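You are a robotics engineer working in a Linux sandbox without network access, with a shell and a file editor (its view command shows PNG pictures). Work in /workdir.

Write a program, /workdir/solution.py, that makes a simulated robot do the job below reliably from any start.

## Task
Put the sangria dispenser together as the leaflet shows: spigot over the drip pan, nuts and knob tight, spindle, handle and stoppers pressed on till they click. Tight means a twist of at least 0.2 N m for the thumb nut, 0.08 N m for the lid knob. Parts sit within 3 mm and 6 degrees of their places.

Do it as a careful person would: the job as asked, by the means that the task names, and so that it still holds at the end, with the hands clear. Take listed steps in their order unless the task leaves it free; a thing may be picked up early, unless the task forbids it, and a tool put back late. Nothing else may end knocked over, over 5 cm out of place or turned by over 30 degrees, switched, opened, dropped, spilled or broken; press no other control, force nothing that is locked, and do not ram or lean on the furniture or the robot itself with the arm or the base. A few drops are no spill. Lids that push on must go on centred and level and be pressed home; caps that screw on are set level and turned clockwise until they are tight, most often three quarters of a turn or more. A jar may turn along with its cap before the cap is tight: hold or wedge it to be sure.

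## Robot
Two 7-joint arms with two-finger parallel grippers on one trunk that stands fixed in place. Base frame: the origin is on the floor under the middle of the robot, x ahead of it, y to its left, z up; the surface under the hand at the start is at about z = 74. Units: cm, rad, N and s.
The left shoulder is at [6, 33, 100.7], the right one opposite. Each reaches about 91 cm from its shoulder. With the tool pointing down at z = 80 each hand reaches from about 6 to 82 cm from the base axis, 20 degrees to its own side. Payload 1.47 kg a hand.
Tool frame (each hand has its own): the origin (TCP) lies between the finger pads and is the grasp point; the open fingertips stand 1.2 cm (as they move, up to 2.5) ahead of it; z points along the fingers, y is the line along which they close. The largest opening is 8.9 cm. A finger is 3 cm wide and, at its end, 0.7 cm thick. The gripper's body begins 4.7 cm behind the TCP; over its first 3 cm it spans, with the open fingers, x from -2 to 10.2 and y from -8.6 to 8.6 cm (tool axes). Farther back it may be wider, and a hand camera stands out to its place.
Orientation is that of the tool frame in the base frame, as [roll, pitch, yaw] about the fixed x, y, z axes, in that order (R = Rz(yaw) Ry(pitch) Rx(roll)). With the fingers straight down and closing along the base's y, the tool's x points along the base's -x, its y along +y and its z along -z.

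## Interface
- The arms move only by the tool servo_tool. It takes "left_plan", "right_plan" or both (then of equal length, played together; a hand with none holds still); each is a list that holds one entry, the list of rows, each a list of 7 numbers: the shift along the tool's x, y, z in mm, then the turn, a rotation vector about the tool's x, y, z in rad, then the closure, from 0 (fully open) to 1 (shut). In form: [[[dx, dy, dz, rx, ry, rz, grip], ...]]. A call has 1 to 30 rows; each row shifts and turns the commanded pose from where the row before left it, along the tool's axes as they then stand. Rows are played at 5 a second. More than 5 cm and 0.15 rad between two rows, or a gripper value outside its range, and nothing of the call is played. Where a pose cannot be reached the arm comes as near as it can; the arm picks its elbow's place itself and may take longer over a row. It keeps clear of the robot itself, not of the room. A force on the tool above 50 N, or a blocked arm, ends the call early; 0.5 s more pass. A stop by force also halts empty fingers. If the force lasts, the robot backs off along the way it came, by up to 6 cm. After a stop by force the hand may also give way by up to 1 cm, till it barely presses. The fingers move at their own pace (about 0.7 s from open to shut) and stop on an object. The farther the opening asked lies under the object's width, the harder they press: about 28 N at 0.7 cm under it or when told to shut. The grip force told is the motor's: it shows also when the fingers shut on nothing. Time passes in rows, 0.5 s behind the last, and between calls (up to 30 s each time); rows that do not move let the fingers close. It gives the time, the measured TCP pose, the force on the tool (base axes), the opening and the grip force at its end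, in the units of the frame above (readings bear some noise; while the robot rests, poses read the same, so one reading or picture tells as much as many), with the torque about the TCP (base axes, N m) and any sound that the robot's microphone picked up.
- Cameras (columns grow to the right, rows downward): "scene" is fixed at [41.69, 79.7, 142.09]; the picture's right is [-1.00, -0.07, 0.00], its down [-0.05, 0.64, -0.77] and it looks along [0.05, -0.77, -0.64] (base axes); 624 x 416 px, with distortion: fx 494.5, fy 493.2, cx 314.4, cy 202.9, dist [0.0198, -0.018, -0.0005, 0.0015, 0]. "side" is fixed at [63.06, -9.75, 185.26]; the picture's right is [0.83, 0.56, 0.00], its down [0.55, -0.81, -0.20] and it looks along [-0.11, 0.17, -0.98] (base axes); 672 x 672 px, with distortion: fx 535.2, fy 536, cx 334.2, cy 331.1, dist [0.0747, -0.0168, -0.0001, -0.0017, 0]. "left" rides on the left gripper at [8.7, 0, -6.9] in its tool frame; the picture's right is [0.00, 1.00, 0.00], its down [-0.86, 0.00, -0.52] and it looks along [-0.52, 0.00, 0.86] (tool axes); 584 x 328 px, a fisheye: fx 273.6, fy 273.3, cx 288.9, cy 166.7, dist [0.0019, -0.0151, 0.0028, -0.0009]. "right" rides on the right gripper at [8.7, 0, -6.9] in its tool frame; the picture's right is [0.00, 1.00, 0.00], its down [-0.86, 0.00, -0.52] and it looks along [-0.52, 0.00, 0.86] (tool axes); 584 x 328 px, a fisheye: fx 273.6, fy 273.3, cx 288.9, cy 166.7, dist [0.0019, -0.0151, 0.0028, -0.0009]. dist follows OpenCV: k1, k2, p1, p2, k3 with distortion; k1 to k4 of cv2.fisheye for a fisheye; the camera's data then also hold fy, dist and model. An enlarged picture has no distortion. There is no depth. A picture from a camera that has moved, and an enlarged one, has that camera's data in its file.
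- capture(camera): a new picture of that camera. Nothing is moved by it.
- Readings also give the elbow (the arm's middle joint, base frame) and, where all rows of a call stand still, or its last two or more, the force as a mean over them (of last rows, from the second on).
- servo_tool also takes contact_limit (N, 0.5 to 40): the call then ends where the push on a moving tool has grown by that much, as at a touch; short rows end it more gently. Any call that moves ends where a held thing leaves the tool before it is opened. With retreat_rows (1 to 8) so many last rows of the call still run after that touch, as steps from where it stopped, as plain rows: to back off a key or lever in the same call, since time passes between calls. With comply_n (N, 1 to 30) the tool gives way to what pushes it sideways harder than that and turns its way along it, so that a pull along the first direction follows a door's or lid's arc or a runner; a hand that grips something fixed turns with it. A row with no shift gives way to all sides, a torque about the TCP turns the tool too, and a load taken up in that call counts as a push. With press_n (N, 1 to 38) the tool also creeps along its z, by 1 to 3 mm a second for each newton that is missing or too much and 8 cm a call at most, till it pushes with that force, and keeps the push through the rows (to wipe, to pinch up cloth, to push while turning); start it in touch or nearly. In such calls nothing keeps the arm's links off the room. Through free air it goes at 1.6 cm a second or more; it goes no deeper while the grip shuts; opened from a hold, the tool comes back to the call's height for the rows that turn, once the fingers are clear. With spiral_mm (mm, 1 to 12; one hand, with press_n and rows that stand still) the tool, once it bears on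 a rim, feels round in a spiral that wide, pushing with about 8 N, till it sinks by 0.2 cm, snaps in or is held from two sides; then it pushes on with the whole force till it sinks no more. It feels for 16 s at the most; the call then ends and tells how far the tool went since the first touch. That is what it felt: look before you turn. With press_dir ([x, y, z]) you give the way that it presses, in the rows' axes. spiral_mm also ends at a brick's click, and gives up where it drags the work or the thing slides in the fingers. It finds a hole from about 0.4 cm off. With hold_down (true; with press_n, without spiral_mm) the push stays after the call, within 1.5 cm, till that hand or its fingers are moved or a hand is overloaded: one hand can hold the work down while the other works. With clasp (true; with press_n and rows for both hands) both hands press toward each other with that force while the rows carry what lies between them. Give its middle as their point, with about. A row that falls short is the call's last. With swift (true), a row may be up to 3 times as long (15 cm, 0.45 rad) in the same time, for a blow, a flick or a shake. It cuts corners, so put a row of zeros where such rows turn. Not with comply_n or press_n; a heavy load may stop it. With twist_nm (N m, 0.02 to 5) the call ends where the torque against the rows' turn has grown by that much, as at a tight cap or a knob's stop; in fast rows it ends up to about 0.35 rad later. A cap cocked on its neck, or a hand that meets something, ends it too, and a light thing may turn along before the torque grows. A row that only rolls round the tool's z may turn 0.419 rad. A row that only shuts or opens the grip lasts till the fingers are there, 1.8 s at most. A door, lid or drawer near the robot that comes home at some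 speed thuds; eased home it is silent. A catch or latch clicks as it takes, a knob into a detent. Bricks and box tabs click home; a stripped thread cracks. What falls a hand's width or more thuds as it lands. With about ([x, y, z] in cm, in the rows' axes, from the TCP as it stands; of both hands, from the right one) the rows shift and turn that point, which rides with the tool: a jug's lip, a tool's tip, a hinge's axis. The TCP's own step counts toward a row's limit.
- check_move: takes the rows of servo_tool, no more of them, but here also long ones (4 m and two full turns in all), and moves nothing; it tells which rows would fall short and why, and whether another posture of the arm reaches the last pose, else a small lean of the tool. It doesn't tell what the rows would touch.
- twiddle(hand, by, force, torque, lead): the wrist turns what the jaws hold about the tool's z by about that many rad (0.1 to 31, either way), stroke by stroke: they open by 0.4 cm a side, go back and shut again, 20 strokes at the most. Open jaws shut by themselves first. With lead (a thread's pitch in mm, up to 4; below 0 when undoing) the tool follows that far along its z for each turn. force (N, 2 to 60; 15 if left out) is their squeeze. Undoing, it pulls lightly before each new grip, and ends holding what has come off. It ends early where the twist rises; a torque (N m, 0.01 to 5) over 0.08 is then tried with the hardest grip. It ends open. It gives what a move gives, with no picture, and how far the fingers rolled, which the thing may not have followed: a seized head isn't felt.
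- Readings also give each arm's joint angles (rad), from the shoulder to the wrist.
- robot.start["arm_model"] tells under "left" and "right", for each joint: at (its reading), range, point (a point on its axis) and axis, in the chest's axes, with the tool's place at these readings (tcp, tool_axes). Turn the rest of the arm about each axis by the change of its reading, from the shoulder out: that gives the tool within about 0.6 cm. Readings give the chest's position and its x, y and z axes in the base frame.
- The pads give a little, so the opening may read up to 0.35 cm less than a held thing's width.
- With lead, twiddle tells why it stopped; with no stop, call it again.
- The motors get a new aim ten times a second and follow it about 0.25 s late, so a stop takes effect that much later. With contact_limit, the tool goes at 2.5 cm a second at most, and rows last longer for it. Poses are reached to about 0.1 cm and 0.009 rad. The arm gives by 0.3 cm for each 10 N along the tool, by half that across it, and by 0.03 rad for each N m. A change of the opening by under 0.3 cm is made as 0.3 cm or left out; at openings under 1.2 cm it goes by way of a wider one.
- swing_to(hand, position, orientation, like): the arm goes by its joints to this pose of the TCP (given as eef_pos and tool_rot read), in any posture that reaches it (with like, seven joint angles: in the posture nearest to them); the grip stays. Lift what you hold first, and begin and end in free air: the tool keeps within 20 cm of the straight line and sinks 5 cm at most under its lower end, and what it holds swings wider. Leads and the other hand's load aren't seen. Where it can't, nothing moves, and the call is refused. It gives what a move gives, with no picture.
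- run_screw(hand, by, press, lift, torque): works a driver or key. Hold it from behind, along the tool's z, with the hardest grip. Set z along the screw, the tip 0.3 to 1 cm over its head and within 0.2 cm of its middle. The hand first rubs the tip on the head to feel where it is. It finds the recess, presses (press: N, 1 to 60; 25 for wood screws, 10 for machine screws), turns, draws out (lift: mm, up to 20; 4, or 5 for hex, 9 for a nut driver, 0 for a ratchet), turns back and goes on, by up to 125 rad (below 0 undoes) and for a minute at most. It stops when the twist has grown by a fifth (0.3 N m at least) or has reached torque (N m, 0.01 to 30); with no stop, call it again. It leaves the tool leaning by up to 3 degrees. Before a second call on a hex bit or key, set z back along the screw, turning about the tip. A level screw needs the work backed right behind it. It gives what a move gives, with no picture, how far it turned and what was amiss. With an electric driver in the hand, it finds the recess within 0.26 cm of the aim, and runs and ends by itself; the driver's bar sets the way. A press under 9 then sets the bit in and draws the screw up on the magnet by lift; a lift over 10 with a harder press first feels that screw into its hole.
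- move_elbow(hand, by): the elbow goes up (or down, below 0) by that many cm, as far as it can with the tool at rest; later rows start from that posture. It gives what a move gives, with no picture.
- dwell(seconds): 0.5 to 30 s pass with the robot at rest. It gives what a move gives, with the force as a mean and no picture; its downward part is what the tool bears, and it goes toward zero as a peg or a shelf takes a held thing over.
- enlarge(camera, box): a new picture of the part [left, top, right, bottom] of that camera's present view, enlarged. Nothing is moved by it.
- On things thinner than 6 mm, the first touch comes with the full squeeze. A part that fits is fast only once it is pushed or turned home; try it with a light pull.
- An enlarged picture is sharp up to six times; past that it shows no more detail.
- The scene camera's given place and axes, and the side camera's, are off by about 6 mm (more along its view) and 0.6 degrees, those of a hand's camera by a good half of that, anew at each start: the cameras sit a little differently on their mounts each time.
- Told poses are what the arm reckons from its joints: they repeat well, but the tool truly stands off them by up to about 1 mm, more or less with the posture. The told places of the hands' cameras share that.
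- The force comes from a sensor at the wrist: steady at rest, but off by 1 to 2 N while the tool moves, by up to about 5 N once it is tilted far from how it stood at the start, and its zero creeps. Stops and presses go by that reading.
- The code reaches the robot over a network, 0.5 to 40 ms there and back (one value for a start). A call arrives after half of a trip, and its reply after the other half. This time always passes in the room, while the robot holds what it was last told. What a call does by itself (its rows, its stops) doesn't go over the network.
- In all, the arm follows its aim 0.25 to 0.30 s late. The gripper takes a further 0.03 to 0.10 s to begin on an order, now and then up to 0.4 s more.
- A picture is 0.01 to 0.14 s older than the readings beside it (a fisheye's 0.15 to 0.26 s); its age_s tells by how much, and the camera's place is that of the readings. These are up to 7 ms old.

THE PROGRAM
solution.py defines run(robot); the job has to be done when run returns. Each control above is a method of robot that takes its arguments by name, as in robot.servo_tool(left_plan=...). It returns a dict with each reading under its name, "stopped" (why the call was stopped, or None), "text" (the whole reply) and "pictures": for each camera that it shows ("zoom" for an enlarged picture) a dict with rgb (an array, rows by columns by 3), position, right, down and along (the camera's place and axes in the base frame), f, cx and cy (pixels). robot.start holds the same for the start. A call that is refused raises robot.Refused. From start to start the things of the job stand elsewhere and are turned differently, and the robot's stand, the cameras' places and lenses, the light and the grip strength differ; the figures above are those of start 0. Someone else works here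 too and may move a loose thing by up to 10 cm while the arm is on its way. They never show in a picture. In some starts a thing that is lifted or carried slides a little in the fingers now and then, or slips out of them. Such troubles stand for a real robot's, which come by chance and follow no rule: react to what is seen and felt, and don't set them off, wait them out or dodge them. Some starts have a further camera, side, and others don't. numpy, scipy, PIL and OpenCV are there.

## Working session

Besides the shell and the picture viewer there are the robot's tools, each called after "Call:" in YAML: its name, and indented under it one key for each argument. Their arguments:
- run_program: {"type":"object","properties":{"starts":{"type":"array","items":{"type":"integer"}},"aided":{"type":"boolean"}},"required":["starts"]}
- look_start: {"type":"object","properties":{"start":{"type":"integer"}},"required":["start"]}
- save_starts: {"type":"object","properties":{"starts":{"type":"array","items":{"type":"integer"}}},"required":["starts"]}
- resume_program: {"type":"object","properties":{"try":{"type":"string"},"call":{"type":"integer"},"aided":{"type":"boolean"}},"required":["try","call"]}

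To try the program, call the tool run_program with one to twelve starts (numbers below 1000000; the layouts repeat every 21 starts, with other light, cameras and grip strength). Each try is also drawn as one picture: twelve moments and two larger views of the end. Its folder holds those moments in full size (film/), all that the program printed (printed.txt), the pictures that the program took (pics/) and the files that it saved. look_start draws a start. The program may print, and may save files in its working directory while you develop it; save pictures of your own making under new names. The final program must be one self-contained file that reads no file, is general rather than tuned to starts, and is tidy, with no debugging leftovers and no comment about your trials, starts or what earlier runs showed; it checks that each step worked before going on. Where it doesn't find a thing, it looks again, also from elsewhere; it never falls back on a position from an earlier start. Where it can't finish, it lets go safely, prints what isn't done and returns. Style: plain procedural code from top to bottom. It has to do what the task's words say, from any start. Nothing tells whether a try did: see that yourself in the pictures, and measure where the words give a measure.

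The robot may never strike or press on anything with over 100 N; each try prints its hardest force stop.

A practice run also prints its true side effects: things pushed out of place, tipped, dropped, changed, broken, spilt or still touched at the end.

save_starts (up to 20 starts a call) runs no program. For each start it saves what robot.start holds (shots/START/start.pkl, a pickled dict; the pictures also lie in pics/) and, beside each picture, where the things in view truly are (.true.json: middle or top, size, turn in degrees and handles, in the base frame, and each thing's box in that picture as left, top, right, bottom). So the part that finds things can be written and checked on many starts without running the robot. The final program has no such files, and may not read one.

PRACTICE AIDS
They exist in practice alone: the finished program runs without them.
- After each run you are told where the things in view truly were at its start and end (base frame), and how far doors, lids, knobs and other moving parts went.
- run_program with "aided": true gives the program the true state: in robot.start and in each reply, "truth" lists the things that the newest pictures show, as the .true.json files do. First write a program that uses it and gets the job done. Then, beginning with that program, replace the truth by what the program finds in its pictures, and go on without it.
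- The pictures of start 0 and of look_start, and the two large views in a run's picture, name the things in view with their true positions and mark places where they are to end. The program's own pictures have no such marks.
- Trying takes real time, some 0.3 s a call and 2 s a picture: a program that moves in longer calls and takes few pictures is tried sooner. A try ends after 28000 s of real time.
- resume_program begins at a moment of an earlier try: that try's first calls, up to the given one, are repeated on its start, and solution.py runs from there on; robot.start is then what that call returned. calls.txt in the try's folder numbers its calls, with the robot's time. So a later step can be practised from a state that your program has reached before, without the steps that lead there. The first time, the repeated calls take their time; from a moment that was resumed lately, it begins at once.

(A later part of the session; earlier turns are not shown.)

View /workdir/tmp/a.png

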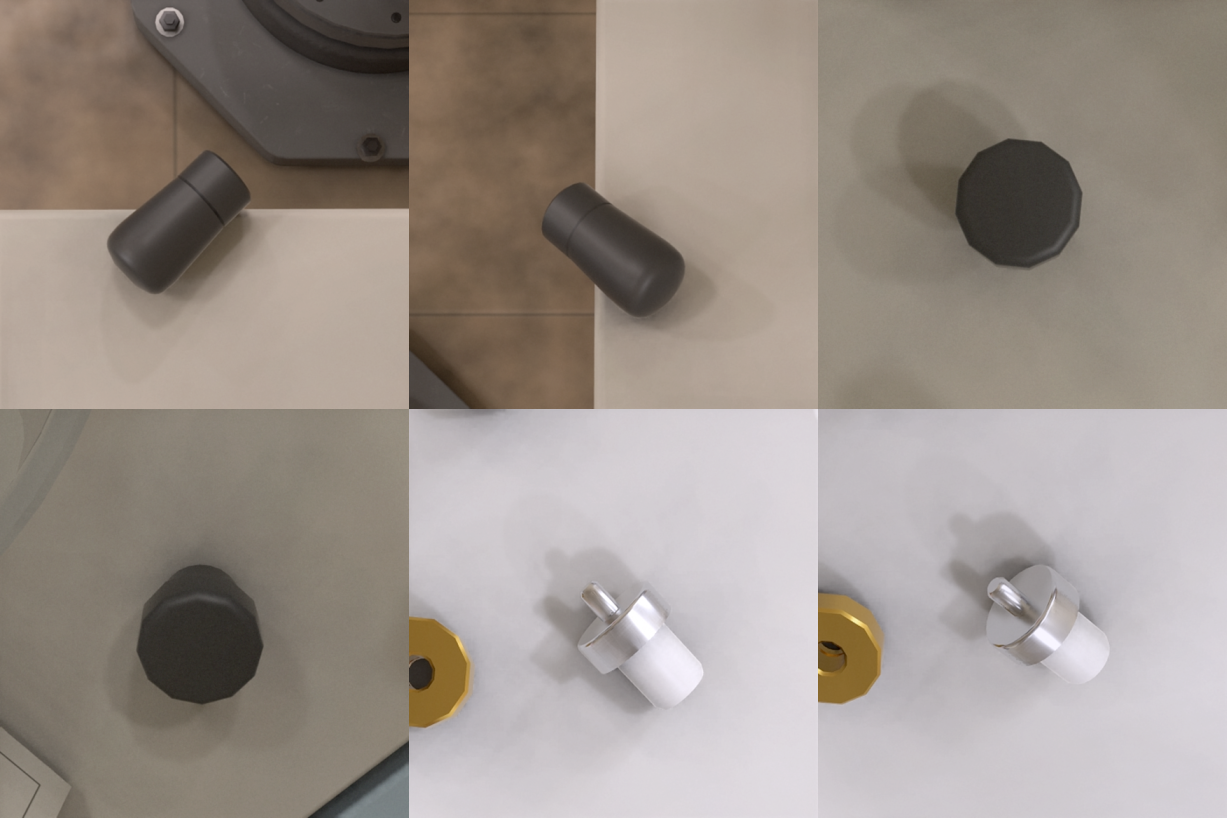

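```bash
cd /workdir && ls -la . src dev tmp runs | head -150
```

```text
.:
total 124
drwxr-xr-x  9 agent agent  4096 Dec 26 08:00 .
drwxr-xr-x 22 root  root   4096 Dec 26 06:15 ..
drwxr-xr-x  2 agent agent  4096 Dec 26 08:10 dev
-rw-r--r--  1 agent agent   791 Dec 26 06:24 lay.py
-rwxr-xr-x  1 agent agent   334 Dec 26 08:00 mk.sh
-rw-r--r--  1 agent agent   699 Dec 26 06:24 mont.py
drwxr-xr-x  2 agent agent  4096 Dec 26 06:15 pics
-rw-r--r--  1 agent agent   163 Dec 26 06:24 rect.py
drwxr-xr-x 41 agent agent  4096 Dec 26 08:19 runs
drwxr-xr-x 22 agent agent  4096 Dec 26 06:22 shots
-rw-r--r--  1 agent agent 62270 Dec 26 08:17 solution.py
drwxr-xr-x  2 agent agent  4096 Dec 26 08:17 src
drwxr-xr-x  3 agent agent  4096 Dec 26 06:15 start0
drwxr-xr-x  2 agent agent  4096 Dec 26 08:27 tmp

dev:
total 92
drwxr-xr-x 2 agent agent 4096 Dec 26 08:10 .
drwxr-xr-x 9 agent agent 4096 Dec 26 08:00 ..
-rw-r--r-- 1 agent agent 1434 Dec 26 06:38 c1.py
-rw-r--r-- 1 agent agent  423 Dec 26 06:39 c2.py
-rw-r--r-- 1 agent agent 1649 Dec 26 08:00 devhead.py
-rw-r--r-- 1 agent agent 2986 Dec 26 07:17 e1.py
-rw-r--r-- 1 agent agent 1913 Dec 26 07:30 e2.py
-rw-r--r-- 1 agent agent  490 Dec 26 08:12 e3.py
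-rw-r--r-- 1 agent agent 1547 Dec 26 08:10 e4.py
-rw-r--r-- 1 agent agent 1370 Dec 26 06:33 g1.py
-rw-r--r-- 1 agent agent  657 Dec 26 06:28 leaf.py
-rw-r--r-- 1 agent agent 2358 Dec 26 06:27 lib0.py
-rw-r--r-- 1 agent agent 7550 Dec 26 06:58 lib1.py
-rw-r--r-- 1 agent agent 2251 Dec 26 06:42 m1.py
-rw-r--r-- 1 agent agent 1729 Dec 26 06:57 m2.py
-rw-r--r-- 1 agent agent  409 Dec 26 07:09 m3.py
-rw-r--r-- 1 agent agent 2376 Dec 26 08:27 mock.py
-rw-r--r-- 1 agent agent 1037 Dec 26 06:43 o1.py
-rw-r--r-- 1 agent agent 2219 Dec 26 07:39 off.py
-rw-r--r-- 1 agent agent  697 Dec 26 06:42 v1.py
-rw-r--r-- 1 agent agent 5955 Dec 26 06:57 vis0.py

runs:
total 164
drwxr-xr-x 41 agent agent 4096 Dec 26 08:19 .
drwxr-xr-x  9 agent agent 4096 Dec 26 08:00 ..
drwxr-xr-x  4 agent agent 4096 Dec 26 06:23 002_start0
drwxr-xr-x  4 agent agent 4096 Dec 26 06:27 003_start0
drwxr-xr-x  4 agent agent 4096 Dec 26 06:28 004_start0
drwxr-xr-x  4 agent agent 4096 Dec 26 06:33 005_start0
drwxr-xr-x  4 agent agent 4096 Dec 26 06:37 006_start0
drwxr-xr-x  4 agent agent 4096 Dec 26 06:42 007_start0
drwxr-xr-x  4 agent agent 4096 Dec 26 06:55 008_start0
drwxr-xr-x  4 agent agent 4096 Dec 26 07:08 009_start0
drwxr-xr-x  4 agent agent 4096 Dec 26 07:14 010_start0
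drwxr-xr-x  4 agent agent 4096 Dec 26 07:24 011_start0
drwxr-xr-x  4 agent agent 4096 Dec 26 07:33 012_start1
drwxr-xr-x  4 agent agent 4096 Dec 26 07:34 012_start10
drwxr-xr-x  4 agent agent 4096 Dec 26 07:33 012_start2
drwxr-xr-x  4 agent agent 4096 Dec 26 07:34 012_start3
drwxr-xr-x  4 agent agent 4096 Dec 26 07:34 012_start4
drwxr-xr-x  4 agent agent 4096 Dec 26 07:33 012_start5
drwxr-xr-x  4 agent agent 4096 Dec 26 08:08 013_start0
drwxr-xr-x  4 agent agent 4096 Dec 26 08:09 013_start1
drwxr-xr-x  4 agent agent 4096 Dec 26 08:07 013_start2
drwxr-xr-x  4 agent agent 4096 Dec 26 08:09 013_start3
drwxr-xr-x  4 agent agent 4096 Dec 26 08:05 013_start4
drwxr-xr-x  4 agent agent 4096 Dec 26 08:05 013_start5
drwxr-xr-x  4 agent agent 4096 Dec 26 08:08 013_start6
drwxr-xr-x  4 agent agent 4096 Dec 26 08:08 013_start7
drwxr-xr-x  4 agent agent 4096 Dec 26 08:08 013_start8
drwxr-xr-x  4 agent agent 4096 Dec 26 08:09 013_start9
drwxr-xr-x  4 agent agent 4096 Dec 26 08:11 014_start4
drwxr-xr-x  4 agent agent 4096 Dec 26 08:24 015_start10
drwxr-xr-x  4 agent agent 4096 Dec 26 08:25 015_start11
drwxr-xr-x  4 agent agent 4096 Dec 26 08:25 015_start12
drwxr-xr-x  4 agent agent 4096 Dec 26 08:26 015_start13
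drwxr-xr-x  4 agent agent 4096 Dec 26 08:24 015_start14
drwxr-xr-x  4 agent agent 4096 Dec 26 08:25 015_start15
drwxr-xr-x  4 agent agent 4096 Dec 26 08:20 015_start16
drwxr-xr-x  4 agent agent 4096 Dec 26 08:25 015_start17
drwxr-xr-x  4 agent agent 4096 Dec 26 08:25 015_start18
drwxr-xr-x  4 agent agent 4096 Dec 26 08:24 015_start2
drwxr-xr-x  4 agent agent 4096 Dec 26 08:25 015_start4
drwxr-xr-x  4 agent agent 4096 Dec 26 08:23 015_start5

src:
total 76
drwxr-xr-x 2 agent agent  4096 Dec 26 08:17 .
drwxr-xr-x 9 agent agent  4096 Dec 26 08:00 ..
-rw-r--r-- 1 agent agent  2004 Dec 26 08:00 a_head.py
-rw-r--r-- 1 agent agent  3499 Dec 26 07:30 b_kin.py
-rw-r--r-- 1 agent agent  7760 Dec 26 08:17 c_parts.py
-rw-r--r-- 1 agent agent 16033 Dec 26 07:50 d_vision.py
-rw-r--r-- 1 agent agent  3605 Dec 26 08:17 e_hand.py
-rw-r--r-- 1 agent agent 10192 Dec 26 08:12 f_move.py
-rw-r--r-- 1 agent agent  5524 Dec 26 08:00 g_survey.py
-rw-r--r-- 1 agent agent 11514 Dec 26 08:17 h_plan.py

tmp:
total 6724
drwxr-xr-x 2 agent agent    4096 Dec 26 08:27 .
drwxr-xr-x 9 agent agent    4096 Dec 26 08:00 ..
-rw-r--r-- 1 agent agent  945237 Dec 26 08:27 a.png
-rw-r--r-- 1 agent agent 2445483 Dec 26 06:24 b.png
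-rw-r--r-- 1 agent agent     344 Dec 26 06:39 cal0.npy
-rw-r--r-- 1 agent agent 3432197 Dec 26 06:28 leaf.png
-rw-r--r-- 1 agent agent    1017 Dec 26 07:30 t1.py
-rw-r--r-- 1 agent agent     453 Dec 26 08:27 t10.py
-rw-r--r-- 1 agent agent     233 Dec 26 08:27 t11.py
-rw-r--r-- 1 agent agent     826 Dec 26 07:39 t2.py
-rw-r--r-- 1 agent agent    1996 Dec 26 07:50 t3.py
-rw-r--r-- 1 agent agent    1316 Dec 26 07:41 t4.py
-rw-r--r-- 1 agent agent    1509 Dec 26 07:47 t5.py
-rw-r--r-- 1 agent agent     595 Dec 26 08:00 t6.py
-rw-r--r-- 1 agent agent     156 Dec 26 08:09 t7.py
-rw-r--r-- 1 agent agent     404 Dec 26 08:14 t8.py
-rw-r--r-- 1 agent agent    1220 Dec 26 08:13 t9.py
```

```bash
cd /workdir && cat src/a_head.py src/b_kin.py src/c_parts.py
```

```text
"""Assembles the sangria dispenser in the order of its leaflet.

Lengths are in cm and poses are 4 x 4 matrices in the base frame. The parts are found by fitting
their edges to the hand cameras' pictures, and every move is planned against a model of the table.
"""
import cv2
import numpy as np
from scipy import ndimage
from scipy.spatial.distance import cdist
from scipy.spatial.transform import Rotation

HANDS = ("left", "right")
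TABLE = 74.0
UP = np.array([0.0, 0.0, 1.0])
OPEN = 8.87
STRETCHED = 0.5  # the elbow joint, where the arm is all but straight

state = {}


class Trouble(Exception):
    """Something did not go as planned."""


# ---------------------------------------------------------------- poses

def unit(v):
    return v / np.maximum(np.linalg.norm(v, axis=-1, keepdims=True), 1e-9)


def frame(position=(0, 0, 0), turn=(0, 0, 0)):
    """The pose at a position, turned by a rotation vector."""
    pose = np.eye(4)
    pose[:3, :3] = cv2.Rodrigues(np.array(turn, float))[0]
    pose[:3, 3] = position
    return pose


def spin(angle):
    return frame(turn=(0, 0, angle))


def shifted(pose, by):
    pose = np.array(pose)
    pose[..., :3, 3] += by
    return pose


def inverse(pose):
    return np.linalg.inv(pose)


def apply(pose, points):
    return np.asarray(points, float) @ np.swapaxes(pose[..., :3, :3], -1, -2) + (
        pose[..., None, :3, 3] if np.ndim(points) > 1 else pose[..., :3, 3])


def rotvec(pose):
    return Rotation.from_matrix(pose[..., :3, :3]).as_rotvec()


def wrap(angle):
    return (angle + np.pi) % (2 * np.pi) - np.pi


def yaw_of(pose):
    return np.arctan2(pose[1, 0] - pose[0, 1], pose[0, 0] + pose[1, 1])


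def level(pose):
    """The same pose, set exactly upright."""
    return shifted(spin(yaw_of(pose)), pose[:3, 3])


def pointing(heading, lean):
    """A tool that points down, its camera toward the heading, the fingers leaning that way."""
    return spin(heading) @ frame(turn=(0, -lean, 0)) @ np.diag([1.0, -1.0, -1.0, 1.0])


# ---------------------------------------------------------------- the arms

def read_arms(start):
    """Keeps each arm's joints as twists in the base frame."""
    chest = frame(start["chest position"])
    chest[:3, :3] = np.array(start["chest axes"]).T
    for hand in HANDS:
        model = start["arm_model"][hand]
        axes = unit(np.array(model["axis"]) @ chest[:3, :3].T)
        points = apply(chest, model["point"])
        twists = np.zeros((7, 4, 4))
        twists[:, :3, :3] = np.cross(np.eye(3), axes[:, None])
        twists[:, :3, 3] = np.cross(points, axes)
        tool = frame(model["tcp"])
        tool[:3, :3] = Rotation.from_matrix(np.array(model["tool_axes"]).T).as_matrix()
        state[hand] = dict(at=np.array(model["at"]), range=np.array(model["range"]), axes=axes, points=points,
                           twists=twists, tool=chest @ tool, grip=0.0, held=None, mount=np.zeros(6))


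def links(hand, joints):
    """How each link has moved from the model's posture, and the tool's pose."""
    arm = state[hand]
    turn = (np.asarray(joints) - arm["at"])[..., None, None]
    moved = np.eye(4) + np.sin(turn) * arm["twists"] + (1 - np.cos(turn)) * (arm["twists"] @ arm["twists"])
    for i in range(1, 7):
        moved[..., i, :, :] = moved[..., i - 1, :, :] @ moved[..., i, :, :]
    return moved, moved[..., 6, :, :] @ arm["tool"]


def solve(hand, poses, seed=None):
    """Elbow-up joint angles for many tool poses, and each posture's room to its limits (rad)."""
    arm = state[hand]
    poses = np.reshape(poses, (-1, 4, 4))
    joints = np.tile([0.0, 0.2, 0.0, 1.7, 0.0, 1.2, 0.0] if seed is None else np.zeros(7), (len(poses), 1))
    if seed is None:
        aim = poses[:, :3, 3] - 20 * poses[:, :3, 2] - arm["points"][0]
        joints[:, 0] = np.arctan2(aim[:, 1], aim[:, 0]) * np.sign(arm["axes"][0, 2])
        moved, tool = links(hand, joints)
        roll = np.swapaxes(tool[:, :3, :3], 1, 2) @ poses[:, :3, :3]
        joints[:, 6] = np.arctan2(roll[:, 1, 0] - roll[:, 0, 1], roll[:, 0, 0] + roll[:, 1, 1]) * roll_sign(hand)
    else:
        joints += seed
    free = np.array([1, 1, 0, 1, 1, 1, 1])
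    busy = np.arange(len(poses))
    for _ in range(25):
        moved, tool = links(hand, joints[busy])
        miss = np.hstack([(poses[busy, :3, 3] - tool[:, :3, 3]) / 30,
                          rotvec(poses[busy] @ np.swapaxes(tool * [1, 1, 1, 0], 1, 2))])
        off = np.abs(miss).max(1) > 1e-3
        busy, moved, tool, miss = busy[off], moved[off], tool[off], miss[off]
        if not len(busy):
            break
        axes = np.einsum("njab,jb->nja", moved[..., :3, :3], arm["axes"])
        points = np.einsum("njab,jb->nja", moved[..., :3, :3], arm["points"]) + moved[..., :3, 3]
        slope = np.concatenate([np.cross(axes, tool[:, None, :3, 3] - points) / 30, axes], 2) * free[:, None]
        step = (slope @ np.linalg.solve(np.swapaxes(slope, 1, 2) @ slope + 1e-3 * np.eye(6), miss[..., None]))[..., 0]
        joints[busy] += step / np.maximum(1, np.abs(step).max(1, keepdims=True) / 0.5)
        joints[:, 3] = np.maximum(joints[:, 3], STRETCHED)
    if seed is None:
        joints[:, 6] = wrap(joints[:, 6])
    room = np.minimum(joints - arm["range"][:, 0], arm["range"][:, 1] - joints).min(1)
    room = np.minimum(room, np.minimum(joints[:, 3] - STRETCHED, joints[:, 5]))
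    room[busy] = -1
    return joints, room


def roll_sign(hand):
    return np.sign(state[hand]["axes"][6] @ state[hand]["tool"][:3, 2])


# ---------------------------------------------------------------- the parts' shapes

def disc(low, high, radius, hole=0.0, x=0.0, y=0.0, flare=0.0):
    """An upright cylinder, with a hole along its axis or widening upward by flare."""
    return [x, y, low, high, radius, radius, radius, hole, flare]


def slab(low, high, half_x, half_y, corner=0.0, hole=0.0, x=0.0, y=0.0):
    return [x, y, low, high, half_x, half_y, corner, hole, 0.0]


def lying(height, slope=0.0):
    """The rest of a part on its side: its origin at a height, its axis rising by slope."""
    return frame((0, 0, height), (0, np.pi / 2 - slope, 0))


def inverted(height):
    return frame((0, 0, height), (0, np.pi, 0))


STANDING = np.eye(4)
CORNERS = [(6.6, 6.6), (6.6, -6.6), (-6.6, 6.6), (-6.6, -6.6)]
STAND_X = -3.75
SPIGOT_X = 10.5

# Each kind has its origin at the middle of its underside. solids are opaque and show their edges,
# marks only show their top edges, and bulk is only kept clear of. fold is its symmetry about z
# (0: round), and rests are the ways it may lie on the table, the usual one first.
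KINDS = {
    "table": dict(solids=[], marks=[slab(0, 0, 32.3, 41.4)], colour=None, fold=2, sway=0.15),
    "leaflet": dict(solids=[slab(-0.3, 0, 14.85, 21, x=14.85)], bulk=[slab(-12, 0, 15.5, 21.3, x=14.3)],
                    marks=[slab(0, 0, 4.3, 4, x=x, y=y) for x in (4.9, 13.5, 22.1) for y in (-16, -8, 0, 8, 16)],
                    colour=None, fold=1, sway=0.04, rests=[frame((0, 0, 0.75), (0, -1.178, 0))]),
    "base": dict(solids=[slab(0, 1.8, 12.25, 8.5)] + [disc(1.8, 14.2, 0.4, x=STAND_X + x, y=y) for x, y in CORNERS],
                 marks=[slab(0, 1.8, 2.9, 5.12, x=8.05)], colour="grey", fold=1),
    "shelf": dict(solids=[slab(0, 1.4, 8.5, 8.5, hole=5.6)],
                  marks=[disc(0, 1.4, 0.47, x=x, y=y) for x, y in CORNERS], colour="wood", fold=4),
    "lid": dict(solids=[disc(0, 0.8, 5.5), disc(0.8, 1.8, 6.4), disc(1.8, 2.95, 0.4)], colour="wood", fold=0),
    "basket": dict(solids=[disc(0, 12.2, 2.2, 1.9)], colour="red", fold=0, rests=[STANDING, lying(2.2)]),
    "leg": dict(solids=[disc(0, 9.5, 1.3, 0.52)], colour="wood", fold=0, rests=[STANDING, lying(1.3)]),
    "blue stopper": dict(solids=[disc(0, 0.8, 1.85), disc(0.8, 2.0, 2.2)], colour="blue", fold=0,
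                         rests=[STANDING, inverted(2.0), lying(1.8, 0.3)]),
    "red stopper": dict(solids=[disc(0, 0.8, 1.85), disc(0.8, 2.0, 2.2)], colour="red", fold=0,
                        rests=[STANDING, inverted(2.0), lying(1.8, 0.3)]),
    "ice tube": dict(solids=[disc(0, 12.2, 2.2, 1.9)], colour="steel", fold=0, rests=[STANDING, lying(2.2)]),
    "pan": dict(solids=[slab(0, 1.6, 2.8, 5.0, 0.6)], marks=[slab(0, 1.6, 2.55, 4.75, 0.35)], colour="black", fold=2),
    "nut": dict(solids=[disc(0, 1.4, 1.38, 0.46)], colour="brass", fold=0, rests=[STANDING, lying(1.38)]),
    "knob": dict(solids=[disc(0, 1.2, 1.0), disc(1.2, 2.7, 1.58)], colour="black", fold=0,
                 rests=[STANDING, inverted(2.7), lying(0.9, 0.45)]),
    "grate": dict(solids=[slab(0, 1.6, 2.4, 4.6)],
                  marks=[slab(0, 1.6, 2.2, 0.46, y=1.125 * (i - 3.5)) for i in range(8)], colour="steel", fold=2),
    "handle": dict(solids=[disc(0, 1.03, 0.88), disc(1.03, 3.65, 0.9, flare=0.16)], colour="black", fold=0,
                   rests=[lying(0.88, 0.05), STANDING]),
    "jar": dict(solids=[disc(2.4, 4.4, 1.4, 0.92, x=SPIGOT_X)],
                marks=[disc(0, 16, 6.2), disc(0, 16, 5.7), disc(0, 0.8, 6.2), slab(0, 3.4, 1.2, 0.8, x=8.0)]
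                + [disc(0, 2.05, r, y=y) for r in (2.3, 2.55) for y in (-2.75, 2.75)],
                bulk=[disc(0.8, 16, 6.2, 5.7), disc(0, 2.05, 5.5), slab(2.2, 4.6, 1.5, 1.0, x=7.6),
                      disc(0.8, 2.4, 0.7, x=SPIGOT_X)], colour=None, fold=1),
    "spindle": dict(solids=[disc(0, 1.8, 0.8), disc(1.8, 2.63, 1.2), disc(2.63, 3.6, 0.24)], colour="steel", fold=0,
                    rests=[lying(0.72, 0.25), STANDING]),
}


def outline(shape, radius=None):
    """The corners of a shape's section, counterclockwise; with radius, those of its hole."""
    x, y, _, _, half_x, half_y, corner = shape[:7]
    if radius:
        half_x = half_y = corner = radius
    angle = (np.linspace(0, 1, 13) + np.arange(4)[:, None]) * np.pi / 2
    middles = np.array([[1, 1], [-1, 1], [-1, -1], [1, -1]]) * [half_x - corner, half_y - corner] + [x, y]
    return (middles[:, None] + corner * np.stack([np.cos(angle), np.sin(angle)], -1)).reshape(-1, 2)


def at_height(points, z):
    return np.column_stack([points, np.full(len(points), z)])


def along(corners, spacing):
    """Evenly spaced points on a line through corners, and its direction at each."""
    steps = np.diff(corners, axis=0)
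    run = np.r_[0, np.cumsum(np.linalg.norm(steps, axis=1))]
    count = max(2, int(run[-1] / spacing))
    marks = (np.arange(count) + 0.5) / count * run[-1]
    index = np.searchsorted(run, marks) - 1
    return corners[index] + unit(steps[index]) * (marks - run[index])[:, None], unit(steps[index])


def rims(shape):
    """The lower and the upper outline of a solid."""
    return at_height(outline(shape), shape[2]), at_height(outline(shape, shape[8] and shape[4] + shape[8]), shape[3])


def edges(kind, eye, spacing):
    """Points on the edges that a part may show to an eye, and their directions, in its own frame."""
    loops = [rims(shape)[1] for shape in KINDS[kind].get("marks", [])]
    lines = []
    for shape in KINDS[kind]["solids"]:
        low, high = rims(shape)
        loops += [low, high] + ([at_height(outline(shape, shape[7]), shape[3])] if shape[7] else [])
        bearing = np.angle((low[:, :2] - eye[:2]) @ [1, 1j] / ((shape[:2] - eye[:2]) @ [1, 1j] + 1e-9))
        if np.ptp(bearing) < 2.5:
            lines += [np.array([low[i], high[i]]) for i in (bearing.argmin(), bearing.argmax())]
    pieces = [along(line, spacing) for line in lines + [np.vstack([loop, loop[:1]]) for loop in loops]]
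    return np.vstack([p[0] for p in pieces]), np.vstack([p[1] for p in pieces])


def new_part(kind, pose):
    return dict(kind=kind, pose=pose, on=None, done=False, lost=False)


def solids_of(parts, keys=("solids", "bulk")):
    """The shapes of some parts, each with the pose that it stands in."""
    return [(part["pose"], shape) for part in parts for key in keys for shape in KINDS[part["kind"]].get(key, [])]


def distance(points, solids, within=5.0):
    """How far each point is from the nearest solid (below 0: inside it), up to within."""
    flat = np.reshape(points, (-1, 3))
    nearest = np.full(len(flat), within)
    bounds = flat.min(0, initial=1e9), flat.max(0, initial=-1e9)
    for pose, (x, y, low, high, half_x, half_y, corner, hole, flare) in solids:
        middle = pose[:3] @ [x, y, (low + high) / 2, 1]
        size = np.abs(pose[:3, :3]) @ [half_x, half_y, (high - low) / 2] + within
        if (middle + size < bounds[0]).any() or (middle - size > bounds[1]).any():
            continue
        local = (flat - middle) @ pose[:3, :3]
        near = np.flatnonzero((np.abs(local) < np.array([half_x, half_y, (high - low) / 2]) + within).all(1))
        u, v, w = local[near].T
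        a, b = np.abs(u) - half_x + corner, np.abs(v) - half_y + corner
        side = np.hypot(np.maximum(a, 0), np.maximum(b, 0)) + np.minimum(np.maximum(a, b), 0) - corner
        if flare:
            side -= flare * np.clip(0.5 + w / (high - low), 0, 1)
        w = np.abs(w) - (high - low) / 2
        if hole:
            side = np.maximum(side, hole - np.hypot(u, v))
        gap = np.hypot(np.maximum(side, 0), np.maximum(w, 0)) + np.minimum(np.maximum(side, w), 0)
        nearest[near] = np.minimum(nearest[near], gap)
    return nearest.reshape(np.shape(points)[:-1])
```

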